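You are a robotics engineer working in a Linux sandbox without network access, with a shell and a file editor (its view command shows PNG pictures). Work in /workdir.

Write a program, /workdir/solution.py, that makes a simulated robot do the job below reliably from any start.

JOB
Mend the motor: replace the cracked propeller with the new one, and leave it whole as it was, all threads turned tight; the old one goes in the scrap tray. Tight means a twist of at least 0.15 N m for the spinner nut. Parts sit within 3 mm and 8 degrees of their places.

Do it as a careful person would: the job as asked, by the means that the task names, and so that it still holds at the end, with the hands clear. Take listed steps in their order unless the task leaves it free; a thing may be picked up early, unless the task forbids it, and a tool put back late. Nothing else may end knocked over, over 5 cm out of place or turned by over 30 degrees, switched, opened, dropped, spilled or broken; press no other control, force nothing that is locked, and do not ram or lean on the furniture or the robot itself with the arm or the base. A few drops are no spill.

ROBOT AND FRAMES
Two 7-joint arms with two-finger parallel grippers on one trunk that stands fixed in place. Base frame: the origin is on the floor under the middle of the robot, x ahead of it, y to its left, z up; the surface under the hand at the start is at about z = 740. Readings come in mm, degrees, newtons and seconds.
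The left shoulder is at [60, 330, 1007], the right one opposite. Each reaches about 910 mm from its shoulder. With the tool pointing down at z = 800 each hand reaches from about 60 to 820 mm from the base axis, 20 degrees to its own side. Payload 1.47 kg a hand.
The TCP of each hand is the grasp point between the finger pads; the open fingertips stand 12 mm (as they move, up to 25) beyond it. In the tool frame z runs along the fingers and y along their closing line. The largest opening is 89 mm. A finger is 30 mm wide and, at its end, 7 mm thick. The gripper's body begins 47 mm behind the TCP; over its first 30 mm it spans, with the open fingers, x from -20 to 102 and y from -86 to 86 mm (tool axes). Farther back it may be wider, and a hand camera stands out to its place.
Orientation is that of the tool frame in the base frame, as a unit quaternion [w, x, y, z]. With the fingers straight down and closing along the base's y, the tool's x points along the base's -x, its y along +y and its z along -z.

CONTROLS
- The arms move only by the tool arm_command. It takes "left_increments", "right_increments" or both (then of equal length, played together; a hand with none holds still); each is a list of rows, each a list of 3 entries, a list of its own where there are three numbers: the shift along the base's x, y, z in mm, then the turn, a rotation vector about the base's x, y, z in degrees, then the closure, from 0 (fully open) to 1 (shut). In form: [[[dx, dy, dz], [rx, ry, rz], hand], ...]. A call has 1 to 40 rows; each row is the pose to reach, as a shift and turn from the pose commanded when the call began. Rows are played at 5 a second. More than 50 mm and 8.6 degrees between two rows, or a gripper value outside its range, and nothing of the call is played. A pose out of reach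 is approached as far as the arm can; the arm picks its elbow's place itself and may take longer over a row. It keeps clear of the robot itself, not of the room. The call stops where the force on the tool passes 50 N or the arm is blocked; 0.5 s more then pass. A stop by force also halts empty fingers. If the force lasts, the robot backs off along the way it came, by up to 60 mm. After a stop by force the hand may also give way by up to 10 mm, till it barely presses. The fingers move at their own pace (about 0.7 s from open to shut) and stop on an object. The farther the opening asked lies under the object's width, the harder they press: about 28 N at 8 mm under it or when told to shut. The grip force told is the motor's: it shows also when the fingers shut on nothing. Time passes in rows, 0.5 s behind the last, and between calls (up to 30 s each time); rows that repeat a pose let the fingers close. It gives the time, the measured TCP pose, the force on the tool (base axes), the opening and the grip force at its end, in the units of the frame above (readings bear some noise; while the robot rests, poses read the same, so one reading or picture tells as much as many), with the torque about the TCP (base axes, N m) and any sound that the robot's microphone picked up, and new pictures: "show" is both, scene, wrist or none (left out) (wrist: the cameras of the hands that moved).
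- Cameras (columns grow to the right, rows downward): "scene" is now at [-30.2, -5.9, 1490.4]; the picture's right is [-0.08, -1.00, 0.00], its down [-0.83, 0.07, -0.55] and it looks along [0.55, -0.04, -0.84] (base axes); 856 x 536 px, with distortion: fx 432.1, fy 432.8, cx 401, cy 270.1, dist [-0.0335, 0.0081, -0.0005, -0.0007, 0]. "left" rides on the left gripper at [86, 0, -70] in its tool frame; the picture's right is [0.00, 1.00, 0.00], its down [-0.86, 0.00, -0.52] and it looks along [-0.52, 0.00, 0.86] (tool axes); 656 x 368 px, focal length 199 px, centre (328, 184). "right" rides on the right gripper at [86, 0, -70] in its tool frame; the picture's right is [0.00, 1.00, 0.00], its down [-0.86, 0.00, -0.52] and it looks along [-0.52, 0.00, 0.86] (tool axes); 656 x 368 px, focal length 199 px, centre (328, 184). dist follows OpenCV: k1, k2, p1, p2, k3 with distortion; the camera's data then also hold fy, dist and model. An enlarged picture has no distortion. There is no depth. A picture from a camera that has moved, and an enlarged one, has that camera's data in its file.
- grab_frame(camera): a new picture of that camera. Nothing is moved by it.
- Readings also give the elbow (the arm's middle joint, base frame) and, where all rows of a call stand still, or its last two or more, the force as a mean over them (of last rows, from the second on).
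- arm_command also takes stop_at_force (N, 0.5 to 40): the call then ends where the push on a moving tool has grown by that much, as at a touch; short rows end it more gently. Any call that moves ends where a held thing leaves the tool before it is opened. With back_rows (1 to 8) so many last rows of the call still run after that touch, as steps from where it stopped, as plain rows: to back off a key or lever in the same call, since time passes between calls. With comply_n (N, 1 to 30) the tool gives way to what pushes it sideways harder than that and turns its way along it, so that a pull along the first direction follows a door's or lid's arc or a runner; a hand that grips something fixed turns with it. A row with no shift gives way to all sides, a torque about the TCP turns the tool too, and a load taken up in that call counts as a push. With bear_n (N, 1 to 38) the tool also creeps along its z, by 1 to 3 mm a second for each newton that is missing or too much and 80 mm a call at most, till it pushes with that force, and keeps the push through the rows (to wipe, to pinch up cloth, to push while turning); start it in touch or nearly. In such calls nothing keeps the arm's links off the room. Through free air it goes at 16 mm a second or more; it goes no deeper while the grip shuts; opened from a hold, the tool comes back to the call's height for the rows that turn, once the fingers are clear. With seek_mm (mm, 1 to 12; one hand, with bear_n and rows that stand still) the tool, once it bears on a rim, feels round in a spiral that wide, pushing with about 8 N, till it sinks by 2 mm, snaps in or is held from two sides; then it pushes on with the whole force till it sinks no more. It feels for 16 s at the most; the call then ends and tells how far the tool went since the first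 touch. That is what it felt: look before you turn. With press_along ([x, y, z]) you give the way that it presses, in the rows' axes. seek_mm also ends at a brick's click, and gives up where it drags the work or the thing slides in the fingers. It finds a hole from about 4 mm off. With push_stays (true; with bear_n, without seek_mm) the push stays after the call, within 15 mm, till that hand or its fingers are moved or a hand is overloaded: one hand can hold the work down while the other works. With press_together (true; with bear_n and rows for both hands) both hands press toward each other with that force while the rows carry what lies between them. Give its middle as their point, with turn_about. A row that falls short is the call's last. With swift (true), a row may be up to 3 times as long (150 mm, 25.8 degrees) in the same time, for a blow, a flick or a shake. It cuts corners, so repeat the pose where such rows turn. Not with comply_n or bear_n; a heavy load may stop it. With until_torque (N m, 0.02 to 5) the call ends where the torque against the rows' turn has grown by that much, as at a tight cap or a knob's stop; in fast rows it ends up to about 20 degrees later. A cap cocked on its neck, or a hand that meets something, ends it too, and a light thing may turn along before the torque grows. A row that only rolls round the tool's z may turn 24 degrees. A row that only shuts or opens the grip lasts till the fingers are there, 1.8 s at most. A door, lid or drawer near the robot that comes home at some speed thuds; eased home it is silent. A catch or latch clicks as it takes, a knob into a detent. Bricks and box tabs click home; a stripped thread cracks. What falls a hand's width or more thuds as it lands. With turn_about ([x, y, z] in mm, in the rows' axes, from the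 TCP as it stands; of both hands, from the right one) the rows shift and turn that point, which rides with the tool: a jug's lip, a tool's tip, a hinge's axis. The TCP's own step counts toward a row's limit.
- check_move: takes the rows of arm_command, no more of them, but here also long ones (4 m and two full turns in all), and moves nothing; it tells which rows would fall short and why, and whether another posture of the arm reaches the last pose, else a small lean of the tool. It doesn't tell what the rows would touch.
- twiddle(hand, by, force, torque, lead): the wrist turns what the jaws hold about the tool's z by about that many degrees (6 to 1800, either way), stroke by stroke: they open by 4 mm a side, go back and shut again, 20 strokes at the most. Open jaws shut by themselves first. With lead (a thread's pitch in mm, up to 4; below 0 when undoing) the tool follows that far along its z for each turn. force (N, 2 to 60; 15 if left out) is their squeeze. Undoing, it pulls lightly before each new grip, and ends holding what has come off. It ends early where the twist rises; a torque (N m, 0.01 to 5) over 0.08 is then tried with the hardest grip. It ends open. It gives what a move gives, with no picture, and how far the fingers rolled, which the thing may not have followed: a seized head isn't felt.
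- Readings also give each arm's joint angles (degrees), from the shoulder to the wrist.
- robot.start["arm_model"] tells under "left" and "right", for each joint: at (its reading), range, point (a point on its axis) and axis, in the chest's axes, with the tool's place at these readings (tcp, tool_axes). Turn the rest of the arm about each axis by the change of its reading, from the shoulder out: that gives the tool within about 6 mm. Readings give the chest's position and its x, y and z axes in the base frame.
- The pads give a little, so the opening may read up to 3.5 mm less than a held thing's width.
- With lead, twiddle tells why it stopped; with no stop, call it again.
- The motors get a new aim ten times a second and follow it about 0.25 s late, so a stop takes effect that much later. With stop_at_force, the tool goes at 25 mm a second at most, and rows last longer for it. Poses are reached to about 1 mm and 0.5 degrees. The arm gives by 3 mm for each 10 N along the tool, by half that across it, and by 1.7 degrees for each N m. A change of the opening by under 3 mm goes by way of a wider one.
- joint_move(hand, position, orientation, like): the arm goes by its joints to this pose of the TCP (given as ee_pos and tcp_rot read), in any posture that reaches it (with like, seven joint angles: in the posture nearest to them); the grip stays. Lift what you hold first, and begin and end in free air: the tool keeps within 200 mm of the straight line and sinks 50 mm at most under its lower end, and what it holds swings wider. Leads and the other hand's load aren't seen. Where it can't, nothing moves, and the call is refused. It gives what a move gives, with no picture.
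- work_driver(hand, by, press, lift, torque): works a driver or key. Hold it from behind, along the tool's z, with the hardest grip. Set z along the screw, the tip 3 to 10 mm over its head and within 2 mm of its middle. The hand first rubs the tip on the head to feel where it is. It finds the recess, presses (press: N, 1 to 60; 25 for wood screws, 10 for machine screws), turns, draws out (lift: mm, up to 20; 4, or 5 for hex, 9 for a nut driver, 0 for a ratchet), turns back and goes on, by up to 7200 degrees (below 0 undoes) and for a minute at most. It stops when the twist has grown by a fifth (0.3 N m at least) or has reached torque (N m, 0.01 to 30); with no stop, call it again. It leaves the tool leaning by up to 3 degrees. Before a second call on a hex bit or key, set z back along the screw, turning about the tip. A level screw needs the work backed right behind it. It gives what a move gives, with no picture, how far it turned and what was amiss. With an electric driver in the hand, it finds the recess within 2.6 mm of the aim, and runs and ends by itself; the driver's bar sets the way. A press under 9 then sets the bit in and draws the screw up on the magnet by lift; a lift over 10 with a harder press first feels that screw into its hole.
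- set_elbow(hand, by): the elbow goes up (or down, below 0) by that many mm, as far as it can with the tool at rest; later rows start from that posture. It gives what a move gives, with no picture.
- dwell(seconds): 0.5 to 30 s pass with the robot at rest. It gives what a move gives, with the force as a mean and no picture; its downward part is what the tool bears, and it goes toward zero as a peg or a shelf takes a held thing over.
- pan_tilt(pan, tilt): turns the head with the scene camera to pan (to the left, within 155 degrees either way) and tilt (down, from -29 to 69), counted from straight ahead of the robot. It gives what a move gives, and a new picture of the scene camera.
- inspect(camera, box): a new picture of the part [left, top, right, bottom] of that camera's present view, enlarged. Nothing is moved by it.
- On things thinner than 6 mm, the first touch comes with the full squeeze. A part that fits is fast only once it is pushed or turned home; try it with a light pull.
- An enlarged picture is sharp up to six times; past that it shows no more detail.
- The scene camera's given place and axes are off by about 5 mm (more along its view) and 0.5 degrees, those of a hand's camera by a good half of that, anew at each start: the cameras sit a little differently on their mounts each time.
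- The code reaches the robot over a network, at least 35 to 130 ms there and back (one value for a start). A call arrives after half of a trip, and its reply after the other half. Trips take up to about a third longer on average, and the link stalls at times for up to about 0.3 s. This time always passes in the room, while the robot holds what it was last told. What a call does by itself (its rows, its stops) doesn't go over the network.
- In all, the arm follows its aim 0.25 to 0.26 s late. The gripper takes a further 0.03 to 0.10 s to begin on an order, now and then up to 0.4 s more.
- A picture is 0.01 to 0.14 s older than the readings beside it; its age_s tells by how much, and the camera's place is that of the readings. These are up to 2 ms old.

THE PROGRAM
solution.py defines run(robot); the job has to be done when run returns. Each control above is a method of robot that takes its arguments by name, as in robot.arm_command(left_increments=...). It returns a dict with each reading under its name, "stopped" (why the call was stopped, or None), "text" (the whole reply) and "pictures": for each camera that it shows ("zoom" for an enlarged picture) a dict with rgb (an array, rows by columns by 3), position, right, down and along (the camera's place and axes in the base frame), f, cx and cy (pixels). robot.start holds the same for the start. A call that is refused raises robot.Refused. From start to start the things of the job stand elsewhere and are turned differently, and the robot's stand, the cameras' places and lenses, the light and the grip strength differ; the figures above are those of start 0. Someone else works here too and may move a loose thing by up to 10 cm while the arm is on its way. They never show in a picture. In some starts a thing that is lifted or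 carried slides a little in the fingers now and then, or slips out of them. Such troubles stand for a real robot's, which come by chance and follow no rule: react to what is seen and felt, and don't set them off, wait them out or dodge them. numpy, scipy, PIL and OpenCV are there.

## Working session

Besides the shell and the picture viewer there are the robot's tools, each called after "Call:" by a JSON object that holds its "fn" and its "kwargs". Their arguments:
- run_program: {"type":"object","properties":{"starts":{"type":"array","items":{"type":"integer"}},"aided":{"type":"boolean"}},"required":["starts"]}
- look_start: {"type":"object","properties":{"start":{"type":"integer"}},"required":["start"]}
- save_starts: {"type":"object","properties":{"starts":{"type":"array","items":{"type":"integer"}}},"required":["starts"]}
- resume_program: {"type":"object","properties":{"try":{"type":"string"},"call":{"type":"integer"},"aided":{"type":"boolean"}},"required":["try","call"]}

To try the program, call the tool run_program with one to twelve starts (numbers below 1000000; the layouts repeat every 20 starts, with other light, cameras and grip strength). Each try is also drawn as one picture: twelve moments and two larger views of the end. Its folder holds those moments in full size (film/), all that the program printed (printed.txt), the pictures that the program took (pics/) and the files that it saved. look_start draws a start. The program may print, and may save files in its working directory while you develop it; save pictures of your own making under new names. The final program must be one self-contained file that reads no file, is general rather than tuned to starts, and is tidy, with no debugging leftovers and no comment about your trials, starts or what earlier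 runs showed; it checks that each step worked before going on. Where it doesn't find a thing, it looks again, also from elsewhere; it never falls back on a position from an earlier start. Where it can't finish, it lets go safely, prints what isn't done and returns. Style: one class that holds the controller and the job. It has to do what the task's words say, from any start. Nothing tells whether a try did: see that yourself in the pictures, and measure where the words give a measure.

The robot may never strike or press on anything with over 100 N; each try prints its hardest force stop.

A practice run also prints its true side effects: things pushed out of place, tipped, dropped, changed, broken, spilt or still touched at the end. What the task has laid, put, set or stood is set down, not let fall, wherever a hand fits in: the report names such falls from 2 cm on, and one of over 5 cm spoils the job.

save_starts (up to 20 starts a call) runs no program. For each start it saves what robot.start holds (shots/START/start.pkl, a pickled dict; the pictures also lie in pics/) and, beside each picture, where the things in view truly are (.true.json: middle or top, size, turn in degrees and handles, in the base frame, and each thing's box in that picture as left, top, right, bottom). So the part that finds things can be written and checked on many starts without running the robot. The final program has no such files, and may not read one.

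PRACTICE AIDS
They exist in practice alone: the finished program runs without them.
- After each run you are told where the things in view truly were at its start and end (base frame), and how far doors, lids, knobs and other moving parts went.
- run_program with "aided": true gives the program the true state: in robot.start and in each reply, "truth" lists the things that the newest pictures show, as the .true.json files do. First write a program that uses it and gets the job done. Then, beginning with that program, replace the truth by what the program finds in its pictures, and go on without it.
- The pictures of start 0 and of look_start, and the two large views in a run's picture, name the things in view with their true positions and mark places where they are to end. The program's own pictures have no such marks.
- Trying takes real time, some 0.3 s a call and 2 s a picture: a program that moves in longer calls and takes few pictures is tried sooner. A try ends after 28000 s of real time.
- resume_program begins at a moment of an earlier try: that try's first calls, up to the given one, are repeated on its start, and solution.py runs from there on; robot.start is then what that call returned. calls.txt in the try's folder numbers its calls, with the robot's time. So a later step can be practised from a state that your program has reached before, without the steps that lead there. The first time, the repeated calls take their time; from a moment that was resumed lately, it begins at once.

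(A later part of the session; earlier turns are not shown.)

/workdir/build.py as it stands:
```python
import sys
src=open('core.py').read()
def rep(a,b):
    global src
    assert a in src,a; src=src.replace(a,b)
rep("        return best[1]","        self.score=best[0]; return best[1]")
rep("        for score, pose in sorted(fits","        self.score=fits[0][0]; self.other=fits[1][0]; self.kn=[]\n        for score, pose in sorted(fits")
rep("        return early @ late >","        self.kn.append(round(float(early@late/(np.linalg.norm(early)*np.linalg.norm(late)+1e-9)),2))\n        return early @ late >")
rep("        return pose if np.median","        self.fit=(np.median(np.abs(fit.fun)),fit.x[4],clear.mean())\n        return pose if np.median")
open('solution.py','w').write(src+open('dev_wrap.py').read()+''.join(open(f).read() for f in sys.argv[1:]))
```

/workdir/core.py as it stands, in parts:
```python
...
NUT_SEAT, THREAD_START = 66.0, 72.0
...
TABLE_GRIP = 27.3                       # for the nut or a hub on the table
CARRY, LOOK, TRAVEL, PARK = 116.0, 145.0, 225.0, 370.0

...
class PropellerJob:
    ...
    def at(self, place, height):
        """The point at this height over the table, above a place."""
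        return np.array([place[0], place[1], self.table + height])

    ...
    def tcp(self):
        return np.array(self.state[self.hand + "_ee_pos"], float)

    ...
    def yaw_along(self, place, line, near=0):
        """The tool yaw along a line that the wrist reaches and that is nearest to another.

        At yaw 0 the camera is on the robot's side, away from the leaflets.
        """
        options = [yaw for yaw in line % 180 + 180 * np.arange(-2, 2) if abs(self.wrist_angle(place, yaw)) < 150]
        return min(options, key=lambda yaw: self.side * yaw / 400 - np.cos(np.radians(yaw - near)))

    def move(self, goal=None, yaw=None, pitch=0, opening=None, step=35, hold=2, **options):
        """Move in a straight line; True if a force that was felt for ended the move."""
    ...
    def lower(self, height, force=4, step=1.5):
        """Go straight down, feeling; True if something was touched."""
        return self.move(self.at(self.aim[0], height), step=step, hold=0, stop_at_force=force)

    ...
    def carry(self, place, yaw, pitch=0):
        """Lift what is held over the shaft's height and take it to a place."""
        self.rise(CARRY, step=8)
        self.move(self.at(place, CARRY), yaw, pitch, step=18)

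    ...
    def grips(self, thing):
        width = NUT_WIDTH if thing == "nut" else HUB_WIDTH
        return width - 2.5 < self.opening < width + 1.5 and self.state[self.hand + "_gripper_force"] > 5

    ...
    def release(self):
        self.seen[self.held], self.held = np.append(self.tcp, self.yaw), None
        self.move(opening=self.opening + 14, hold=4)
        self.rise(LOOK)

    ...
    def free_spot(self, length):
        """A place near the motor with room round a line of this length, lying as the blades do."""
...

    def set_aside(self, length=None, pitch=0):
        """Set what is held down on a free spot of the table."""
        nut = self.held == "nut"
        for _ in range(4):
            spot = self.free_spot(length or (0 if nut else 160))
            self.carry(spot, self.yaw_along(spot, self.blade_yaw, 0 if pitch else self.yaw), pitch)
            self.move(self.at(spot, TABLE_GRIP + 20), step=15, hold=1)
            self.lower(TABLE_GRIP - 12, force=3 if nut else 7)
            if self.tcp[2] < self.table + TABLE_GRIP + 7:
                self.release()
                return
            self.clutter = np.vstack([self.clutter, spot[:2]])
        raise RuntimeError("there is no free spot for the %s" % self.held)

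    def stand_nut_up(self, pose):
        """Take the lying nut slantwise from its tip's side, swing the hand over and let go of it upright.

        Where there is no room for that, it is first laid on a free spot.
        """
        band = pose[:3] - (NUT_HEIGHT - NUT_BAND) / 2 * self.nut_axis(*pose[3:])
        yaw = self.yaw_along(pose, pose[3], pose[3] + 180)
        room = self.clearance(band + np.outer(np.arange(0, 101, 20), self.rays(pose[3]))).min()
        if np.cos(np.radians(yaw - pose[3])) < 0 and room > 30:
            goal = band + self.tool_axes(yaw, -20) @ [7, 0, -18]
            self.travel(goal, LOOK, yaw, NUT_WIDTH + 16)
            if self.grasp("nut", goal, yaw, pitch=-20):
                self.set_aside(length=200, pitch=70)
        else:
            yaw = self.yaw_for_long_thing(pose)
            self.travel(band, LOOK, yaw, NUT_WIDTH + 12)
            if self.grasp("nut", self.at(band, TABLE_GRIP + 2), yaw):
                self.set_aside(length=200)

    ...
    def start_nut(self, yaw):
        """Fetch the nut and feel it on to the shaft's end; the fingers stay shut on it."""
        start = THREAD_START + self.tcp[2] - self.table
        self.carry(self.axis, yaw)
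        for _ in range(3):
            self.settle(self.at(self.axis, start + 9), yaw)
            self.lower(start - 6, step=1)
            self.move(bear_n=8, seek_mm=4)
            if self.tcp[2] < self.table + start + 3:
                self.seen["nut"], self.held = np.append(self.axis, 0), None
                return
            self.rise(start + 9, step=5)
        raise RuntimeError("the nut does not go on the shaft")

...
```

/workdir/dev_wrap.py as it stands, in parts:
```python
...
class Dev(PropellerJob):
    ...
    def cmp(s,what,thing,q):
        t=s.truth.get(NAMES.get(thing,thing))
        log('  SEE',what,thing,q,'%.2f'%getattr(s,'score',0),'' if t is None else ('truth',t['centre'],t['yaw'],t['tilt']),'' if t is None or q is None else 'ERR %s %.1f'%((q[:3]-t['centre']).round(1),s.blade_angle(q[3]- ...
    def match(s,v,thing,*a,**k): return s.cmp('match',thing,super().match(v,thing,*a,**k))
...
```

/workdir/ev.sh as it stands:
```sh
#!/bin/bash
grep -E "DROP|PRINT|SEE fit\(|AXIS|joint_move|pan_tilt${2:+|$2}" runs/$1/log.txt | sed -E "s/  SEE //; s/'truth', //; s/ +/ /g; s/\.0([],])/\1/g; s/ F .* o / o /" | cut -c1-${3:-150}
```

```bash
cd /workdir && short(){ sed -E "s/ +/ /g; s/'truth', //; s/\.0([],])/\1/g; s/stopped in row ([0-9]+) \(right hand\): the force on the tool changed by as much as was asked.*/FORCE/; s/stopped in row ([0-9]+) \(left hand\): the force on the tool changed by as much as was asked.*/FORCE/; s/ Tz [-0-9.]+//; s/ j7 [-0-9.]+//" | cut -c1-${1:-170}; }; sed -n '/STEP remove_nut/,/STEP scrap/p' runs/020_start201/log.txt | grep -v " pic " | short 190 | sed -n '8,62p'
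```

```text
#28 mv r 55.6 [464.6 -70.2 884.7] y-89.8 [-0.1 0.1] F [0.7, 0.4, -0.9] o 0.0 19.7 
#29 mv r 57.0 [463.3 -70.5 965.6] y-89.8 [-0.1 0.1] F [1.4, 0.2, 0.4] o 0.0 19.8 
#30 mv r 60.4 [465.4 -70.1 965.1] y-200.0 [ 0. -0.1] F [0.3, 0.3, -0.3] o 41.5 0.1 
#31 mv r 62.2 [465.5 -70.9 885.5] y-199.9 [ 0. -0.1] F [0.2, -0.5, 0.1] o 41.5 0.1 
#32 mv {'stop_at_force': 5} r 65.4 [465. -69.7 835.5] y-199.9 [ 0. -0.1] F [-0.8, -0.7, 0.4] o 41.5 0.0 
#33 mv r 66.6 [465.4 -68.5 833.3] y-199.9 [ 0. -0.1] F [-0.6, -0.3, 0.7] o 41.5 0.0 
#34 mv r 67.6 [465. -69.6 833.4] y-199.9 [ 0. -0.1] F [-0.5, -0.6, 0.4] o 41.5 0.1 
#35 twiddle {'by': -900, 'force': 25, 'torque': 0.5, 'lead': -1.0} r 133.0 [464.8 -69.9 836.2] y-20.4 [-0.2 -0.9] F [0.4, 0, -0.6] o 37.9 0.1 ['fingers rolled: -900.0', 'strokes: 6']
#36 mv r 137.6 [465.5 -69.3 836.5] y-176.7 [ 0.2 -0.2] F [-0.4, 1.1, -0.1] o 37.9 0.1 
#37 mv r 139.2 [465.1 -69.7 836.6] y-199.9 [0.1 0.2] F [0.3, -1.1, 0.7] o 37.9 0.0 
#38 twiddle {'by': -900, 'force': 25, 'torque': 0.5, 'lead': -1.0} r 204.5 [465.2 -69.9 839.9] y-20.0 [-0.2 -0.6] F [0.4, -0.6, 0.6] o 37.9 0.1 ['fingers rolled: -900.0', 'strokes: 6']
#39 mv r 209.1 [464.1 -69.8 839.7] y-176.4 [ 0.2 -0.1] F [-0.6, 0.2, 0.3] o 37.9 0.1 
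#40 mv r 210.7 [464.6 -70.3 839.6] y-199.7 [ 0.2 -0.1] F [0, -0.3, -0.3] o 37.9 0.1 
#41 twiddle {'by': -900, 'force': 25, 'torque': 0.5, 'lead': -1.0} r 233.8 [465.2 -69.5 846.2] y50.1 [-0.5 0.1] F [0.7, 0.1, 0] o 25.0 27.7 ['fingers rolled: -430.0', 'strokes: 3', 'stopped:
#42 mv r 234.9 [464.9 -70.2 855.9] y50.2 [-0.5 0.1] F [0.6, 0.3, 0.3] o 25.0 28.0 
#43 mv r 239.5 [415.2 -69.7 856.4] y-106.0 [-0.1 -0.1] F [0.6, 0.3, 0.4] o 25.0 27.9 
#44 mv r 244.1 [366.8 -70.5 856.1] y-262.2 [ 0.1 -0.1] F [-0.3, 0.1, -0.8] o 25.0 27.7 
#45 mv r 245.3 [364.8 -70.2 855.9] y-269.8 [-0.1 -0.1] F [0.8, 0.6, 0] o 25.0 27.8 
#46 mv r 247.1 [363.7 -70.3 786.7] y-269.8 [-0. -0.2] F [-0.2, 0.1, 0.2] o 25.0 27.6 
#47 mv {'stop_at_force': 3} r 248.9 [365. -69.2 782.2] y-269.8 [-0.1 -0.2] F [-1.1, 0.4, 0.5] o 21.7 27.9 ["FORCE
#48 mv r 251.6 [363.6 -68.9 856.6] y-269.8 [-0.1 -0.2] F [-0.2, 0.2, -0.6] o 21.7 28.2 
#49 mv r 253.4 [333.8 -9.6 856.9] y-269.8 [0. 0.] F [-0.1, 0.4, -1.1] o 21.7 27.6 
#50 mv r 255.2 [335.3 -9.3 785.8] y-270.0 [0.1 0.1] F [0, 0.3, 0.8] o 21.7 28.0 
#51 mv {'stop_at_force': 3} r 256.6 [335.1 -10.2 782.2] y-270.0 [0.1 0.1] F [-1.2, 0.3, -1.1] o 21.7 27.7 ["FORCE
#52 mv r 259.3 [335. -10.1 857.6] y-270.0 [0.1 0.1] F [1.4, -0.8, -0.2] o 21.7 27.7 
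#53 mv r 261.7 [ 314.8 -120.7 857.9] y-270.0 [0.1 0.1] F [-0.1, -0.7, 0.2] o 21.7 27.2 
#54 mv r 263.5 [ 314.6 -119.3 787.1] y-270.0 [0.2 0.2] F [0.9, -0.3, 0.3] o 21.7 27.7 
#55 mv {'stop_at_force': 3} r 265.2 [ 315. -119.2 782.3] y-270.0 [0.1 0.1] F [0.8, 0.1, 0.5] o 21.7 28.0 ["FORCE
#56 mv r 267.8 [ 315.6 -118.8 855.4] y-270.0 [0.1 0.1] F [-0.2, 0.3, -1.1] o 21.7 28.2 
#57 mv r 269.6 [ 375.7 -129.8 854.9] y-270.0 [-0.2 0.2] F [0.6, 0.6, -0.6] o 21.7 27.7 
#58 mv r 271.4 [ 373.8 -129.2 786.6] y-270.0 [-0.2 0.2] F [0, -0.8, -0.7] o 21.7 27.2 
#59 mv {'stop_at_force': 3} r 273.1 [ 375.2 -129.9 782.1] y-270.0 [-0.2 0.2] F [-0.5, 0.1, 0.5] o 21.7 28.2 ["FORCE
PRINT Setback: there is no free spot for the nut
#60 mv r 275.8 [ 374.9 -129. 856.4] y-270.0 [-0.2 0.1] F [-0.4, -0.1, -1.3] o 21.7 27.6 
#61 mv r 279.0 [345.1 60.7 856.1] y-270.0 [-0.1 -0.2] F [-0.3, -0.2, -0.6] o 21.7 28.6 
#62 mv r 280.8 [343.8 60.5 786.5] y-270.0 [-0. -0.2] F [0.3, -0.4, -0.5] o 21.7 27.5 
#63 mv {'stop_at_force': 3} r 282.5 [344.4 59.6 782.2] y-270.0 [-0. -0.2] F [-0.2, -0.5, 0.4] o 21.7 27.4 ["FORCE
#64 mv r 285.1 [344.9 60. 856.6] y-270.0 [-0.1 -0.1] F [0.5, 0.4, -0.3] o 21.7 28.0 
#65 mv r 287.1 [403.4 110.5 856.7] y-270.0 [-0. -0.2] F [1, 0.1, -0.8] o 21.7 28.1 
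#66 mv r 288.9 [405.1 110.3 786.9] y-270.0 [-0. -0.2] F [-0.4, -0.1, 0] o 21.7 28.3 
#67 mv {'stop_at_force': 3} r 290.7 [406.3 110.3 782.2] y-270.0 [-0. -0.2] F [0, 0, 0.7] o 21.7 27.8 ["FORCE
#68 mv r 293.4 [406.1 110.5 855.5] y-270.0 [-0. -0.2] F [0.4, 1.1, -0.6] o 21.7 28.2 
#69 mv r 295.2 [464.4 140. 856. ] y-269.9 [-0.1 0.4] F [-0.4, 0, 0.2] o 21.7 27.5 
#70 mv r 297.0 [464.2 140.7 786.9] y-269.9 [-0.1 0.4] F [0.4, 0.9, -0.6] o 21.7 28.0 
#71 mv {'stop_at_force': 3} r 298.9 [465. 140.9 782.3] y-270.0 [-0.1 0.4] F [-0.1, -0.4, 0.4] o 21.7 28.3 ["FORCE
#72 mv r 301.5 [465.1 140. 857. ] y-269.9 [-0.1 0.4] F [-0.3, 0.7, 0.2] o 18.9 28.7 
#73 mv r 304.1 [335.3 129.7 855.7] y-270.0 [-0. -0.2] F [-0.1, 0, -0.3] o 18.9 27.9 
#74 mv r 305.9 [335.6 130.3 786.8] y-270.0 [-0. -0.2] F [0.1, 0.1, -1] o 18.9 28.3 
#75 mv {'stop_at_force': 3} r 307.2 [335.6 130.5 785.7] y-270.0 [-0. -0.2] F [0.8, -0.1, -0.7] o 18.9 28.1 ["FORCE
PRINT While letting go: there is no free spot for the nut
#76 mv r 309.0 [335.2 130.6 964.5] y-270.2 [0. 0.] F [0, -0.4, 0.3] o 18.9 27.8 
#77 mv r 310.4 [350.3 106.1 965.4] y-250.2 [ 0.1 -0.2] F [-0.7, -0.3, -0.2] o 0.0 23.2 ['heard: thud', 'stopped in row 4 (right hand): the held thing left the tool; the commanded pose is now
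#78 mv r 311.8 [349.4 106.5 965.5] y-250.2 [ 0.1 -0.2] F [0.4, 0.3, 0.1] o 0.0 23.1 
PRINT Setback: the nut slipped out of the fingers
#79 mv r 313.6 [349.4 106.5 965.5] y-250.2 [ 0.1 -0.2] F [0.2, -0.3, -1.1] o 40.1 0.0 
```

```bash
cd /workdir && cat > short.sh <<'EOF'
#!/bin/bash
grep -v " pic " | sed -E "s/ +/ /g; s/'truth', //; s/\.0([],])/\1/g; s/stopped in row ([0-9]+) \((right|left) hand\): the force on the tool changed by as much as was asked.*/FORCE/; s/ Tz [-0-9.]+//; s/ j7 [-0-9.]+//; s/'stop_at_force'/sf/" | cut -c1-${1:-170}
EOF
chmod +x short.sh; ./ev.sh 020_start200 "STEP" 170; grep -B7 "PRINT Setback" runs/020_start200/log.txt | ./short.sh 190
```

```text
STEP survey
#2 joint_move l 3.6 [ 329.5 580.4 1110.1] y129.9 [0. 0.3] o 88.9 0.0 j7 -92.5 
#4 joint_move r 7.7 [ 330.3 -580.6 1109.2] y-130.1 [0. 0.1] o 88.8 0.1 j7 -92.3 
STEP locate_motor
AXIS right [464.63 -19.85 747.98] 89.96208545464931 739.7827414476226 [ 0.85 0.56 -0.16 0.06 0.1 0.25] [-0.14 1.03 -0.1 ] [3.91 0.43 0. ]
STEP remove_nut
STEP scrap_old_propeller
STEP fit_new_propeller
STEP refit_nut
fit(r lie 0.19 kn [0.92] at [364. -16.]) nut [364.55 -20.65 755.3 0. 0. ] 0.31 ([364, -20, 755], 20, 0) ERR [ 0.6 -0.6 0.3] -20.0
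fit( lie 0.26 kn [0.84] at [365. -21.]) nut [364.8 -20.65 755.3 0. 0. ] 0.39 ([364, -20, 755], 20, 0) ERR [ 0.8 -0.6 0.3] -20.0
PRINT Setback: the nut slipped out of the fingers
fit(r lie 0.24 kn [0.83] at [364. 1.]) nut [352.25 -3.85 755.3 0. 0. ] 0.37 ([353, -3, 755], 102, 0) ERR [-0.8 -0.9 0.3] 78.0
fit(r lie 0.21 kn [0.8] at [354. 4.]) nut [353. -4.1 755.3 0. 0. ] 0.32 ([353, -3, 755], 102, 0) ERR [ 0. -1.1 0.3] 78.0
fit( lie 0.22 kn [0.8] at [353. -4.]) nut [353. -3.6 755.3 0. 0. ] 0.36 ([353, -3, 755], 102, 0) ERR [ 0. -0.6 0.3] 78.0
PRINT Setback: the nut slipped out of the fingers
fit(r lie 0.44 kn [0.78] at [390. -1.]) nut [398.1 -0.2 752. 57. 104. ] 0.19 ([398, 0, 752], 114, 101) ERR [ 0.1 -0.2 0. ] -57.0
fit(r lie 0.54 kn [0.67] at [390. -0.]) nut [398.35 -0.2 752. 57. 104. ] 0.24 ([398, 0, 752], 114, 101) ERR [ 0.4 -0.2 0. ] -57.0
fit(r lie 0.54 kn [0.73] at [360. 28.]) nut [364.6 28.75 752. 93. 104. ] 0.47 ([364, 29, 752], 146, 101) ERR [ 0.6 -0.2 0. ] -53.0
fit(r lie 0.20 kn [0.88] at [367. 38.]) nut [365.7 31.7 755.3 0. 0. ] 0.34 ([365, 32, 755], -98, 0) ERR [ 0.7 -0.3 0.3] -82.0
fit( lie 0.26 kn [0.84] at [366. 32.]) nut [365.95 31.7 755.3 0. 0. ] 0.41 ([365, 32, 755], -98, 0) ERR [ 0.9 -0.3 0.3] -82.0
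STEP park
#235 joint_move r 713.0 [ 328.5 -581.2 1110. ] y-129.9 [-0.2 -0.1] o 34.0 0.0 j7 -92.5 
PRINT The motor is mended.
#116 mv r 363.1 [364.6 -21.2 817.9] y-90.2 [-0.1 0.1] F [0.2, -0.4, 0] o 44.0 0.1 
#117 mv {sf: 5} r 366.1 [364.3 -21.4 770.2] y-90.0 [-0.1 0.1] F [0.1, -0.2, 0.7] o 44.0 0.0 
#118 mv r 367.3 [365.2 -20.2 767.2] y-90.2 [-0.1 0.1] F [-0.2, -0.3, -0.7] o 44.0 0.0 
#119 mv r 369.1 [365.2 -20.2 767.4] y-90.2 [-0.1 0.1] F [0.2, -0.2, 0.6] o 25.3 28.1 
#120 mv r 372.1 [365.7 -20.3 854.8] y-90.0 [0. 0.2] F [0.3, -1, 0.2] o 25.3 28.0 
#121 mv r 374.7 [464.1 -19.1 853.9] y-40.1 [0.1 0. ] F [-0.7, 0.1, -0.5] o 0.0 19.7 ['stopped in row 9 (right hand): the held thing left the tool; the commanded pose is now the measured one'
#122 mv r 376.2 [464. -19.1 853.9] y-40.1 [0.1 0. ] F [0.1, 0.5, -0.4] o 0.0 20.0 
PRINT Setback: the nut slipped out of the fingers
--
#147 mv {sf: 5} r 414.4 [353.4 -3.1 771.1] y-89.7 [-0.2 -0.1] F [-0.7, -0.2, 0] o 44.1 0.0 
#148 mv r 415.7 [353.4 -2.1 768.2] y-90.2 [-0.1 -0.1] F [-0.1, 0.9, 0.5] o 44.1 0.0 
#149 mv r 416.7 [353.3 -3.8 767.1] y-90.2 [-0.2 -0.2] F [0.9, -0.3, 0] o 44.1 0.1 
#150 mv r 418.7 [353.2 -3.8 767.1] y-90.2 [-0.2 -0.2] F [0.8, 0.2, 0.1] o 25.5 28.0 
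#151 mv r 421.7 [353.9 -5.3 855.8] y-90.2 [-0.2 -0.2] F [0.7, -0.3, 0.6] o 25.5 28.2 
#152 mv r 423.6 [435.1 -16.6 856.9] y-54.3 [-0.2 -0.1] F [0.8, -0.6, -0.3] o 0.4 20.2 ['stopped in row 7 (right hand): the held thing left the tool; the commanded pose is now the measured on
#153 mv r 425.0 [433.6 -15.2 857.5] y-54.3 [-0.1 -0.1] F [0, -0.4, 0.7] o 0.4 19.9 
PRINT Setback: the nut slipped out of the fingers
```

```bash
cd /workdir && python3 - <<'EOF'
s=open('core.py').read()
def rep(a,b):
    global s
    assert s.count(a)==1,(s.count(a),a); s=s.replace(a,b)
a=s.index("    def set_aside(self"); b=s.index("    def stand_nut_up(self")
s=s[:a]+'''    def set_aside(self, length=None, pitch=0):
        """Set what is held down on a free spot of the table.

        An early touch means that something is in the way, unless the thing has slid down in
        the fingers: then they have closed further, or it touches as early at the next spot.
        """
        nut = self.held == "nut"
        expected = self.table + TABLE_GRIP + 5
        for _ in range(3):
            spot = self.free_spot(length or (0 if nut else 160))
            near = 0 if pitch else self.side * 90 if nut else self.yaw
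            self.carry(spot, self.yaw_along(spot, self.blade_yaw, near), pitch)
            self.move(self.at(spot, TABLE_GRIP + 27), step=15, hold=1)
            self.lower(TABLE_GRIP - 12, force=3 if nut else 7, step=2)
            if self.tcp[2] < expected + 2 or not self.grips(self.held):
                break
            expected = self.tcp[2]
            self.clutter = np.vstack([self.clutter, spot[:2]])
        self.release()

'''+s[b:]
rep('''        """Fetch the nut and feel it on to the shaft's end; the fingers stay shut on it."""
        start = THREAD_START + self.tcp[2] - self.table
        self.carry(self.axis, yaw)
        for _ in range(3):
            self.settle''','''        """Feel the nut, just gripped on the table, on to the shaft's end; the fingers stay shut on it."""
        start = THREAD_START + self.tcp[2] - self.table
        self.carry(self.axis, yaw)
        if not self.grips("nut") or self.lower(start + 9, step=3):
            raise RuntimeError("the nut has slid in the fingers")
        for _ in range(2):
            self.settle''')
rep("CARRY, LOOK, TRAVEL, PARK = 116.0,","CARRY, LOOK, TRAVEL, PARK = 124.0,")
open('core.py','w').write(s)
EOF
python3 build.py; grep -A12 "STEP refit_nut" runs/020_start202/log.txt | head -1; sed -n '/STEP refit_nut/,$p' runs/020_start202/log.txt | ./short.sh 200 | tail -32
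```

```text
STEP refit_nut
#126 mv l 372.2 [465.4 81. 856.5] y199.9 [ 0.1 -0.1] F [0.3, 0, 0.1] o 25.4 28.0 
#127 mv l 373.4 [464.5 80.5 847.9] y199.8 [ 0.1 -0.1] F [-0.7, -0.4, -0.5] o 25.4 27.9 
#128 mv {sf: 4} l 376.1 [464.9 80. 839.4] y199.8 [ 0.1 -0.1] F [1.2, -0.9, 0.3] o 25.4 28.3 ["FORCE
#129 mv {'bear_n': 8, 'seek_mm': 4} l 380.4 [464.7 80.2 839.1] y199.7 [0.9 0.5] F [0.2, -0.6, 0.3] o 25.4 27.8 ['the left tool went since the first touch: [-0.2, 0.2, -0.3]', 'stopped in row 3 (left h
#130 twiddle {'by': 1080, 'force': 20, 'torque': 0.22, 'lead': 1.0} l 442.0 [465.1 80.5 835.9] y19.2 [-1.2 -0.1] F [0.8, 0.2, -0.6] o 37.6 0.1 ['fingers rolled: 1080.0', 'strokes: 7']
#131 mv l 446.6 [465.1 80.4 835.4] y176.7 [-0.3 -0.4] F [-0.5, -0.2, 0.5] o 38.0 0.0 
#132 mv l 448.2 [465.1 80.4 836.6] y200.2 [-0.3 -0.2] F [-0.3, -0.1, 0.4] o 38.0 0.0 
#133 mv l 449.2 [465.1 80.1 835.2] y200.2 [-0.3 -0.3] F [0.7, -0.4, -1.1] o 37.5 0.1 
#134 mv l 450.1 [465.2 80.2 835.5] y200.2 [ 0.1 -0. ] F [0.9, 0.6, -0.1] o 37.5 0.0 
#135 twiddle {'by': 1080, 'force': 20, 'torque': 0.22, 'lead': 1.0} l 511.9 [464.9 79.9 833.7] y19.5 [0.4 0.1] F [0.4, -0.5, 0.7] o 38.1 0.0 ['fingers rolled: 1080.0', 'strokes: 7']
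#136 mv l 516.5 [465.1 80.5 833.9] y176.4 [-0.1 -0. ] F [0.3, -0.5, 0] o 38.1 0.0 
#137 mv l 518.1 [464.7 79.6 834.3] y199.9 [-0.1 -0.1] F [-0.1, 0.5, -0.8] o 38.1 0.0 
#138 mv l 519.0 [464.4 81. 833.3] y199.8 [-0.1 -0.1] F [-0.4, 0.5, 0.1] o 38.1 0.1 
#139 mv l 520.0 [464.4 80.9 833.4] y199.8 [-0.1 -0.1] F [-0.1, 0.6, 0.2] o 38.1 0.0 
#140 mv l 521.0 [464.8 79.7 833.7] y199.8 [-0.1 -0.1] F [-0.2, -0.7, 0.3] o 38.1 0.0 
#141 twiddle {'by': 1080, 'force': 20, 'torque': 0.22, 'lead': 1.0} l 532.3 [464.5 79.9 833.7] y194.3 [-0.1 -0.1] F [0.5, 0, 0.6] o 37.6 0.0 ['fingers rolled: 2.0', 'strokes: 2', 'stopped: the twist a
#142 mv l 533.5 [464.5 79.9 833.7] y194.3 [-0.1 -0.1] F [0.1, -0.1, 0.2] o 39.3 0.0 
#143 mv l 534.8 [467.3 79.3 964.8] y194.3 [-0. -0.1] F [-0.8, -0.7, 0.1] o 39.3 0.1 
#144 mv l 538.2 [464.5 79.8 965.2] y90.0 [-0.2 -0. ] F [1.3, -0.3, 0.6] o 0.1 22.8 
#145 mv l 540.0 [465.6 80.8 884.7] y90.2 [-0.2 0. ] F [0.2, -0.6, 0.2] o 0.1 21.9 
#146 mv l 541.2 [464.5 80.5 879. ] y90.2 [-0.2 0. ] F [0.3, -0.8, 0.1] o 0.1 22.7 
#147 mv {sf: 3} l 546.1 [464.3 79.5 861.6] y90.2 [-0.2 0. ] F [0.1, 1, -0.2] o 0.1 23.2 ["FORCE
#148 mv l 546.9 [463.2 79.3 885.6] y90.2 [-0.2 0. ] F [-1.1, 1, -0.7] o 0.1 22.2 
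#149 mv l 548.2 [464.6 80.2 886.2] y90.2 [0.3 0.2] F [0, 0.2, 0.4] o 33.9 0.0 
 SEE match new propeller [464.67 83.23 800.1 92. ] 0.65 ([465, 79, 800], 90, 0) ERR [-0.3 4.2 0.1] 2.0
 SEE fit new propeller [464.75 79.9 798.52 90.03] 0.65 ([465, 79, 800], 90, 0) ERR [-0.2 0.9 -1.5] 0.0
 q [ 0.21 -0.04 0.97]
STEP park
#151 mv l 550.7 [ 465.5 78.7 1110.1] y90.2 [0.3 0.2] F [1.1, 0, -0.9] o 33.9 0.0 
#152 joint_move l 553.2 [ 331.4 579.5 1110.4] y129.9 [-0.3 0. ] F [0.6, 0.5, -0.8] o 33.9 0.0 
PRINT The motor is mended.
END [('new propeller', [465, 79, 800], 90, 0), ('spinner nut', [465, 80, 822], 82, 0), ('cracked propeller', [434, -93, 750], 178, 0), ('scrap tray', [435, -95, 752], -90, 0)]
```

Call:
{"fn": "run_program", "kwargs": {"starts": [210,211,212,213,214,215,216,217,218,219,201], "aided": true}}

```text
start 210: the program ran to its end; ended at 564 s after 163 calls; force stops 0; side effects: none; picture: runs/021_start210/film.png
truly, at the start (base frame, mm): new propeller middle [323.0, 150.0, 746.0], turned -149.0 degrees; spinner nut middle [415.0, -20.0, 822.0], turned -90.0 degrees; cracked propeller middle [415.0, -20.0, 800.0], turned -90.0 degrees; scrap top [385.0, -195.0, 744.0], turned -90.0 degrees; scrap tray middle [385.0, -195.0, 752.0], turned -90.0 degrees; gear cover middle [470.0, 335.0, 751.0], turned -90.0 degrees; plywood rib middle [430.0, -359.0, 763.0], turned -90.0 degrees; servo wheel middle [385.0, 350.0, 745.0], turned -90.0 degrees; plywood rib middle [430.0, -385.0, 763.0], turned -90.0 degrees; end rib middle [430.0, -411.0, 763.0], turned -90.0 degrees; leaflet middle [727.0, -14.0, 873.0], turned -78.0 degrees; plywood rib middle [430.0, -437.0, 763.0], turned -90.0 degrees; plywood rib middle [430.0, -463.0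, 763.0], turned -90.0 degrees; leaflet middle [664.0, 470.0, 873.0], turned -90.0 degrees; plywood rib middle [430.0, -489.0, 763.0], turned -90.0 degrees
truly, at the end (base frame, mm): new propeller middle [415.0, -19.0, 800.0], turned -90.0 degrees; spinner nut middle [415.0, -20.0, 822.0], turned -109.0 degrees; cracked propeller middle [389.0, -191.0, 750.0], turned 178.0 degrees; scrap top [385.0, -195.0, 744.0], turned -90.0 degrees; plywood rib middle [430.0, -541.0, 763.0], turned -90.0 degrees; end rib middle [430.0, -515.0, 763.0], turned -90.0 degrees; plywood rib middle [430.0, -489.0, 763.0], turned -90.0 degrees; plywood rib middle [430.0, -463.0, 763.0], turned -90.0 degrees; plywood rib middle [430.0, -437.0, 763.0], turned -90.0 degrees; end rib middle [430.0, -411.0, 763.0], turned -90.0 degrees; plywood rib middle [430.0, -385.0, 763.0], turned -90.0 degrees; plywood rib middle [430.0, -359.0, 763.0], turned -90.0 degrees; servo wheel middle [385.0, 350.0, 745.0], turned -90.0 degrees; leaflet middle [664.0, 470.0, 873.0], turned -90.0 degrees
The motor is mended.

start 211: the program ran to its end; ended at 599 s after 179 calls; force stops 0; side effects: none; picture: runs/021_start211/film.png
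truly, at the start (base frame, mm): new propeller middle [519.0, 318.0, 746.0], turned 13.0 degrees; spinner nut middle [515.0, 80.0, 822.0], turned -90.0 degrees; cracked propeller middle [515.0, 80.0, 800.0], turned -90.0 degrees; scrap top [485.0, -95.0, 744.0], turned -90.0 degrees; scrap tray middle [485.0, -95.0, 752.0], turned -90.0 degrees; plywood rib middle [530.0, -259.0, 763.0], turned -90.0 degrees; plywood rib middle [530.0, -285.0, 763.0], turned -90.0 degrees; end rib middle [530.0, -311.0, 763.0], turned -90.0 degrees; plywood rib middle [530.0, -337.0, 763.0], turned -90.0 degrees; plywood rib middle [530.0, -363.0, 763.0], turned -90.0 degrees; plywood rib middle [530.0, -389.0, 763.0], turned -90.0 degrees; servo wheel middle [485.0, 450.0, 745.0], turned -90.0 degrees; end rib middle [530.0, -415.0, 763.0], turned -90.0 degrees; gear cover middle [570.0, 435.0, 751.0], turned -90.0 degrees; plywood rib middle [530.0, -441.0, 763.0], turned -90.0 degrees
truly, at the end (base frame, mm): new propeller middle [514.0, 80.0, 800.0], turned -90.0 degrees; spinner nut middle [515.0, 80.0, 822.0], turned -140.0 degrees; cracked propeller middle [485.0, -96.0, 750.0], turned 178.0 degrees; scrap top [485.0, -95.0, 744.0], turned -90.0 degrees; servo wheel middle [485.0, 450.0, 745.0], turned -90.0 degrees; plywood rib middle [530.0, -441.0, 763.0], turned -90.0 degrees; end rib middle [530.0, -415.0, 763.0], turned -90.0 degrees; plywood rib middle [530.0, -389.0, 763.0], turned -90.0 degrees; plywood rib middle [530.0, -363.0, 763.0], turned -90.0 degrees
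The motor is mended.

start 212: the program ran to its end; ended at 567 s after 157 calls; force stops 0; side effects: none; picture: runs/021_start212/film.png
truly, at the start (base frame, mm): new propeller middle [390.0, 128.0, 746.0], turned -174.0 degrees; spinner nut middle [415.0, -70.0, 822.0], turned -90.0 degrees; cracked propeller middle [415.0, -70.0, 800.0], turned -90.0 degrees; scrap top [385.0, -245.0, 744.0], turned -90.0 degrees; plywood rib middle [430.0, -409.0, 763.0], turned -90.0 degrees; plywood rib middle [430.0, -435.0, 763.0], turned -90.0 degrees; end rib middle [430.0, -461.0, 763.0], turned -90.0 degrees; scrap tray middle [385.0, -245.0, 752.0], turned -90.0 degrees; plywood rib middle [430.0, -487.0, 763.0], turned -90.0 degrees; plywood rib middle [430.0, -513.0, 763.0], turned -90.0 degrees; gear cover middle [470.0, 285.0, 751.0], turned -90.0 degrees; plywood rib middle [430.0, -539.0, 763.0], turned -90.0 degrees; end rib middle [430.0, -565.0, 763.0], turned -90.0 degrees; servo wheel middle [385.0, 300.0, 745.0], turned -90.0 degrees; leaflet middle [715.0, -135.0, 873.0], turned -88.0 degrees; plywood rib middle [430.0, -591.0, 763.0], turned -90.0 degrees
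truly, at the end (base frame, mm): new propeller middle [415.0, -70.0, 800.0], turned 90.0 degrees; spinner nut middle [415.0, -70.0, 822.0], turned -61.0 degrees; cracked propeller middle [387.0, -241.0, 750.0], turned 178.0 degrees; scrap top [385.0, -245.0, 744.0], turned -90.0 degrees; plywood rib middle [430.0, -591.0, 763.0], turned -90.0 degrees; end rib middle [430.0, -565.0, 763.0], turned -90.0 degrees; plywood rib middle [430.0, -539.0, 763.0], turned -90.0 degrees; plywood rib middle [430.0, -513.0, 763.0], turned -90.0 degrees; plywood rib middle [430.0, -487.0, 763.0], turned -90.0 degrees; end rib middle [430.0, -461.0, 763.0], turned -90.0 degrees; plywood rib middle [430.0, -435.0, 763.0], turned -90.0 degrees; plywood rib middle [430.0, -409.0, 763.0], turned -90.0 degrees
The motor is mended.

start 213: the program ran to its end; ended at 554 s after 144 calls; force stops 0; side effects: none; picture: runs/021_start213/film.png
truly, at the start (base frame, mm): new propeller middle [440.0, -163.0, 746.0], turned 177.0 degrees; spinner nut middle [415.0, -70.0, 822.0], turned -90.0 degrees; cracked propeller middle [415.0, -70.0, 800.0], turned -90.0 degrees; scrap top [385.0, -245.0, 744.0], turned -90.0 degrees; leaflet middle [666.0, -92.0, 873.0], turned -89.0 degrees; gear cover middle [470.0, 285.0, 751.0], turned -90.0 degrees; servo wheel middle [385.0, 300.0, 745.0], turned -90.0 degrees; plywood rib middle [430.0, -409.0, 763.0], turned -90.0 degrees; plywood rib middle [430.0, -435.0, 763.0], turned -90.0 degrees; scrap tray middle [385.0, -245.0, 752.0], turned -90.0 degrees; end rib middle [430.0, -461.0, 763.0], turned -90.0 degrees; plywood rib middle [430.0, -487.0, 763.0], turned -90.0 degrees; plywood rib middle [430.0, -513.0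, 763.0], turned -90.0 degrees; plywood rib middle [430.0, -539.0, 763.0], turned -90.0 degrees; end rib middle [430.0, -565.0, 763.0], turned -90.0 degrees
truly, at the end (base frame, mm): new propeller middle [415.0, -70.0, 800.0], turned -90.0 degrees; spinner nut middle [415.0, -70.0, 822.0], turned -110.0 degrees; cracked propeller middle [388.0, -241.0, 750.0], turned 178.0 degrees; scrap top [385.0, -245.0, 744.0], turned -90.0 degrees; plywood rib middle [430.0, -591.0, 763.0], turned -90.0 degrees; end rib middle [430.0, -565.0, 763.0], turned -90.0 degrees; plywood rib middle [430.0, -539.0, 763.0], turned -90.0 degrees; plywood rib middle [430.0, -513.0, 763.0], turned -90.0 degrees; plywood rib middle [430.0, -487.0, 763.0], turned -90.0 degrees; end rib middle [430.0, -461.0, 763.0], turned -90.0 degrees; plywood rib middle [430.0, -435.0, 763.0], turned -90.0 degrees; plywood rib middle [430.0, -409.0, 763.0], turned -90.0 degrees
The motor is mended.

start 214: the program ran to its end; ended at 727 s after 312 calls; force stops 0; side effects: none; picture: runs/021_start214/film.png
truly, at the start (base frame, mm): new propeller middle [371.0, -32.0, 746.0], turned 84.0 degrees; spinner nut middle [515.0, -70.0, 822.0], turned -90.0 degrees; cracked propeller middle [515.0, -70.0, 800.0], turned -90.0 degrees; scrap top [485.0, -245.0, 744.0], turned -90.0 degrees; scrap tray middle [485.0, -245.0, 752.0], turned -90.0 degrees; plywood rib middle [530.0, -409.0, 763.0], turned -90.0 degrees; plywood rib middle [530.0, -435.0, 763.0], turned -90.0 degrees; end rib middle [530.0, -461.0, 763.0], turned -90.0 degrees; servo wheel middle [485.0, 300.0, 745.0], turned -90.0 degrees; plywood rib middle [530.0, -487.0, 763.0], turned -90.0 degrees
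truly, at the end (base frame, mm): new propeller middle [515.0, -69.0, 800.0], turned 89.0 degrees; spinner nut middle [434.0, -65.0, 755.0], turned 77.0 degrees; cracked propeller middle [484.0, -245.0, 750.0], turned 178.0 degrees; scrap top [485.0, -245.0, 744.0], turned -90.0 degrees; scrap tray middle [485.0, -245.0, 752.0], turned -90.0 degrees; leaflet middle [787.0, -106.0, 873.0], turned -92.0 degrees; plywood rib middle [530.0, -591.0, 763.0], turned -90.0 degrees; end rib middle [530.0, -565.0, 763.0], turned -90.0 degrees; plywood rib middle [530.0, -539.0, 763.0], turned -90.0 degrees; plywood rib middle [530.0, -513.0, 763.0], turned -90.0 degrees; plywood rib middle [530.0, -487.0, 763.0], turned -90.0 degrees; end rib middle [530.0, -461.0, 763.0], turned -90.0 degrees; plywood rib middle [530.0, -435.0, 763.0], turned -90.0 degrees; plywood rib middle [530.0, -409.0, 763.0], turned -90.0 degrees; gear cover middle [570.0, 285.0, 751.0], turned -90.0 degrees
Setback: the hand's camera did not see the stand
Setback: the hand's camera did not see the stand
Setback: the hand's camera did not see the stand
Setback: the hand's camera did not see the stand
Setback: the nut slipped out of the fingers
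Setback: the nut slipped out of the fingers
Setback: the nut slipped out of the fingers
Setback: the arm stopped short: out of reach
Setback: the arm stopped short: out of reach
Setback: the arm stopped short: out of reach
Setback: the arm stopped short: out of reach
Setback: the arm stopped short: out of reach
Setback: the arm stopped short: out of reach
Setback: the arm stopped short: out of reach
Setback: the arm stopped short: out of reach
Setback: the arm stopped short: out of reach
Not done: screwing the nut on tight

start 215: the program ran to its end; ended at 899 s after 288 calls; force stops 0; side effects: none; picture: runs/021_start215/film.png
truly, at the start (base frame, mm): new propeller middle [349.0, 61.0, 746.0], turned 48.0 degrees; spinner nut middle [415.0, -120.0, 822.0], turned -90.0 degrees; cracked propeller middle [415.0, -120.0, 800.0], turned -90.0 degrees; scrap top [385.0, -295.0, 744.0], turned -90.0 degrees; scrap tray middle [385.0, -295.0, 752.0], turned -90.0 degrees; leaflet middle [637.0, -186.0, 873.0], turned -95.0 degrees; gear cover middle [470.0, 235.0, 751.0], turned -90.0 degrees; servo wheel middle [385.0, 250.0, 745.0], turned -90.0 degrees; plywood rib middle [430.0, -459.0, 763.0], turned -90.0 degrees; plywood rib middle [430.0, -485.0, 763.0], turned -90.0 degrees; end rib middle [430.0, -511.0, 763.0], turned -90.0 degrees; plywood rib middle [430.0, -537.0, 763.0], turned -90.0 degrees
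truly, at the end (base frame, mm): new propeller middle [415.0, -120.0, 800.0], turned 89.0 degrees; spinner nut middle [415.0, -120.0, 822.0], turned -20.0 degrees; cracked propeller middle [389.0, -294.0, 750.0], turned -178.0 degrees; scrap top [385.0, -295.0, 744.0], turned -90.0 degrees; plywood rib middle [430.0, -589.0, 763.0], turned -90.0 degrees; plywood rib middle [430.0, -563.0, 763.0], turned -90.0 degrees; end rib middle [430.0, -615.0, 763.0], turned -90.0 degrees; plywood rib middle [430.0, -537.0, 763.0], turned -90.0 degrees; plywood rib middle [430.0, -641.0, 763.0], turned -90.0 degrees; end rib middle [430.0, -511.0, 763.0], turned -90.0 degrees; plywood rib middle [430.0, -485.0, 763.0], turned -90.0 degrees; plywood rib middle [430.0, -459.0, 763.0], turned -90.0 degrees
Setback: the nut slipped out of the fingers
Setback: the nut slipped out of the fingers
The motor is mended.

start 216: the program ran to its end; ended at 622 s after 169 calls; force stops 0; side effects: none; picture: runs/021_start216/film.png
truly, at the start (base frame, mm): new propeller middle [304.0, 197.0, 746.0], turned -161.0 degrees; spinner nut middle [415.0, 30.0, 822.0], turned -90.0 degrees; cracked propeller middle [415.0, 30.0, 800.0], turned -90.0 degrees; scrap top [323.0, 17.0, 744.0], turned 177.0 degrees; leaflet middle [576.0, -15.0, 873.0], turned -90.0 degrees; gear cover middle [470.0, 385.0, 751.0], turned -90.0 degrees; scrap tray middle [323.0, 17.0, 752.0], turned 177.0 degrees; servo wheel middle [385.0, 400.0, 745.0], turned -90.0 degrees; plywood rib middle [430.0, -309.0, 763.0], turned -90.0 degrees; plywood rib middle [430.0, -335.0, 763.0], turned -90.0 degrees; end rib middle [430.0, -361.0, 763.0], turned -90.0 degrees; plywood rib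 middle [430.0, -387.0, 763.0], turned -90.0 degrees
truly, at the end (base frame, mm): new propeller middle [414.0, 30.0, 800.0], turned -93.0 degrees; spinner nut middle [415.0, 30.0, 822.0], turned -93.0 degrees; cracked propeller middle [326.0, 21.0, 750.0], turned -94.0 degrees; scrap top [323.0, 17.0, 744.0], turned 177.0 degrees; plywood rib middle [430.0, -491.0, 763.0], turned -90.0 degrees; end rib middle [430.0, -465.0, 763.0], turned -90.0 degrees; plywood rib middle [430.0, -439.0, 763.0], turned -90.0 degrees; plywood rib middle [430.0, -413.0, 763.0], turned -90.0 degrees; plywood rib middle [430.0, -387.0, 763.0], turned -90.0 degrees; servo wheel middle [385.0, 400.0, 745.0], turned -90.0 degrees; end rib middle [430.0, -361.0, 763.0], turned -90.0 degrees; gear cover middle [470.0, 385.0, 751.0], turned -90.0 degrees; plywood rib middle [430.0, -335.0, 763.0], turned -90.0 degrees; leaflet middle [664.0, 520.0, 873.0], turned -90.0 degrees; plywood rib middle [430.0, -309.0, 763.0], turned -90.0 degrees
The motor is mended.

start 217: the program ran to its end; ended at 565 s after 146 calls; force stops 0; side effects: none; picture: runs/021_start217/film.png
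truly, at the start (base frame, mm): new propeller middle [396.0, 44.0, 746.0], turned 86.0 degrees; spinner nut middle [515.0, -20.0, 822.0], turned -90.0 degrees; cracked propeller middle [515.0, -20.0, 800.0], turned -90.0 degrees; scrap top [485.0, -195.0, 744.0], turned -90.0 degrees; scrap tray middle [485.0, -195.0, 752.0], turned -90.0 degrees; servo wheel middle [485.0, 350.0, 745.0], turned -90.0 degrees; plywood rib middle [530.0, -359.0, 763.0], turned -90.0 degrees; plywood rib middle [530.0, -385.0, 763.0], turned -90.0 degrees; gear cover middle [570.0, 335.0, 751.0], turned -90.0 degrees
truly, at the end (base frame, mm): new propeller middle [516.0, -20.0, 800.0], turned 90.0 degrees; spinner nut middle [515.0, -20.0, 822.0], turned -110.0 degrees; cracked propeller middle [486.0, -191.0, 750.0], turned -178.0 degrees; scrap top [485.0, -195.0, 744.0], turned -90.0 degrees; plywood rib middle [530.0, -541.0, 763.0], turned -90.0 degrees; end rib middle [530.0, -515.0, 763.0], turned -90.0 degrees; plywood rib middle [530.0, -489.0, 763.0], turned -90.0 degrees; plywood rib middle [530.0, -463.0, 763.0], turned -90.0 degrees; plywood rib middle [530.0, -437.0, 763.0], turned -90.0 degrees; end rib middle [530.0, -411.0, 763.0], turned -90.0 degrees; plywood rib middle [530.0, -385.0, 763.0], turned -90.0 degrees
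The motor is mended.

start 218: the program ran to its end; ended at 736 s after 232 calls; force stops 0; side effects: none; picture: runs/021_start218/film.png
truly, at the start (base frame, mm): new propeller middle [447.0, 199.0, 746.0], turned -10.0 degrees; spinner nut middle [415.0, -20.0, 822.0], turned -90.0 degrees; cracked propeller middle [415.0, -20.0, 800.0], turned -90.0 degrees; scrap top [385.0, -195.0, 744.0], turned -90.0 degrees; gear cover middle [470.0, 335.0, 751.0], turned -90.0 degrees; servo wheel middle [385.0, 350.0, 745.0], turned -90.0 degrees; scrap tray middle [385.0, -195.0, 752.0], turned -90.0 degrees; plywood rib middle [430.0, -359.0, 763.0], turned -90.0 degrees; plywood rib middle [430.0, -385.0, 763.0], turned -90.0 degrees; leaflet middle [674.0, -96.0, 873.0], turned -101.0 degrees; end rib middle [430.0, -411.0, 763.0], turned -90.0 degrees; leaflet middle [664.0, 470.0, 873.0], turned -90.0 degrees; plywood rib middle [430.0, -437.0, 763.0], turned -90.0 degrees
truly, at the end (base frame, mm): new propeller middle [416.0, -20.0, 800.0], turned -90.0 degrees; spinner nut middle [415.0, -20.0, 822.0], turned -77.0 degrees; cracked propeller middle [389.0, -193.0, 750.0], turned 178.0 degrees; scrap top [385.0, -195.0, 744.0], turned -90.0 degrees; plywood rib middle [430.0, -541.0, 763.0], turned -90.0 degrees; end rib middle [430.0, -515.0, 763.0], turned -90.0 degrees; plywood rib middle [430.0, -489.0, 763.0], turned -90.0 degrees; plywood rib middle [430.0, -463.0, 763.0], turned -90.0 degrees; plywood rib middle [430.0, -437.0, 763.0], turned -90.0 degrees; end rib middle [430.0, -411.0, 763.0], turned -90.0 degrees; plywood rib middle [430.0, -385.0, 763.0], turned -90.0 degrees; plywood rib middle [430.0, -359.0, 763.0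], turned -90.0 degrees; servo wheel middle [385.0, 350.0, 745.0], turned -90.0 degrees; leaflet middle [664.0, 470.0, 873.0], turned -90.0 degrees
Setback: the nut slipped out of the fingers
Setback: the nut slipped out of the fingers
The motor is mended.

start 219: the program ran to its end; ended at 578 s after 150 calls; force stops 0; side effects: none; picture: runs/021_start219/film.png
truly, at the start (base frame, mm): new propeller middle [456.0, 158.0, 746.0], turned -143.0 degrees; spinner nut middle [565.0, 30.0, 822.0], turned -90.0 degrees; cracked propeller middle [565.0, 30.0, 800.0], turned -90.0 degrees; scrap top [535.0, -145.0, 744.0], turned -90.0 degrees; servo wheel middle [535.0, 400.0, 745.0], turned -90.0 degrees; gear cover middle [620.0, 385.0, 751.0], turned -90.0 degrees; scrap tray middle [535.0, -145.0, 752.0], turned -90.0 degrees; plywood rib middle [580.0, -309.0, 763.0], turned -90.0 degrees; plywood rib middle [580.0, -335.0, 763.0], turned -90.0 degrees
truly, at the end (base frame, mm): new propeller middle [565.0, 31.0, 800.0], turned -90.0 degrees; spinner nut middle [565.0, 30.0, 822.0], turned -107.0 degrees; cracked propeller middle [538.0, -144.0, 750.0], turned -178.0 degrees; scrap top [535.0, -145.0, 744.0], turned -90.0 degrees; plywood rib middle [580.0, -491.0, 763.0], turned -90.0 degrees; end rib middle [580.0, -465.0, 763.0], turned -90.0 degrees; plywood rib middle [580.0, -439.0, 763.0], turned -90.0 degrees
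The motor is mended.

start 201: the program ran to its end; ended at 556 s after 142 calls; force stops 0; side effects: none; picture: runs/021_start201/film.png
truly, at the start (base frame, mm): new propeller middle [476.0, 55.0, 746.0], turned 24.0 degrees; spinner nut middle [465.0, -70.0, 822.0], turned -90.0 degrees; cracked propeller middle [465.0, -70.0, 800.0], turned -90.0 degrees; scrap top [435.0, -245.0, 744.0], turned -90.0 degrees; plywood rib middle [480.0, -409.0, 763.0], turned -90.0 degrees; plywood rib middle [480.0, -435.0, 763.0], turned -90.0 degrees; gear cover middle [520.0, 285.0, 751.0], turned -90.0 degrees; end rib middle [480.0, -461.0, 763.0], turned -90.0 degrees; scrap tray middle [435.0, -245.0, 752.0], turned -90.0 degrees; servo wheel middle [435.0, 300.0, 745.0], turned -90.0 degrees; plywood rib middle [480.0, -487.0, 763.0], turned -90.0 degrees; plywood rib middle [480.0, -513.0, 763.0], turned -90.0 degrees; plywood rib middle [480.0, -539.0, 763.0], turned -90.0 degrees; end rib middle [480.0, -565.0, 763.0], turned -90.0 degrees; plywood rib middle [480.0, -591.0, 763.0], turned -90.0 degrees; leaflet middle [730.0, -180.0, 873.0], turned -76.0 degrees
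truly, at the end (base frame, mm): new propeller middle [465.0, -69.0, 800.0], turned 90.0 degrees; spinner nut middle [465.0, -70.0, 822.0], turned -109.0 degrees; cracked propeller middle [437.0, -241.0, 750.0], turned 174.0 degrees; scrap top [435.0, -245.0, 744.0], turned -90.0 degrees; plywood rib middle [480.0, -591.0, 763.0], turned -90.0 degrees; end rib middle [480.0, -565.0, 763.0], turned -90.0 degrees; plywood rib middle [480.0, -539.0, 763.0], turned -90.0 degrees; plywood rib middle [480.0, -513.0, 763.0], turned -90.0 degrees; plywood rib middle [480.0, -487.0, 763.0], turned -90.0 degrees; end rib middle [480.0, -461.0, 763.0], turned -90.0 degrees; plywood rib middle [480.0, -435.0, 763.0], turned -90.0 degrees; plywood rib middle [480.0, -409.0, 763.0], turned -90.0 degrees
The motor is mended.
```

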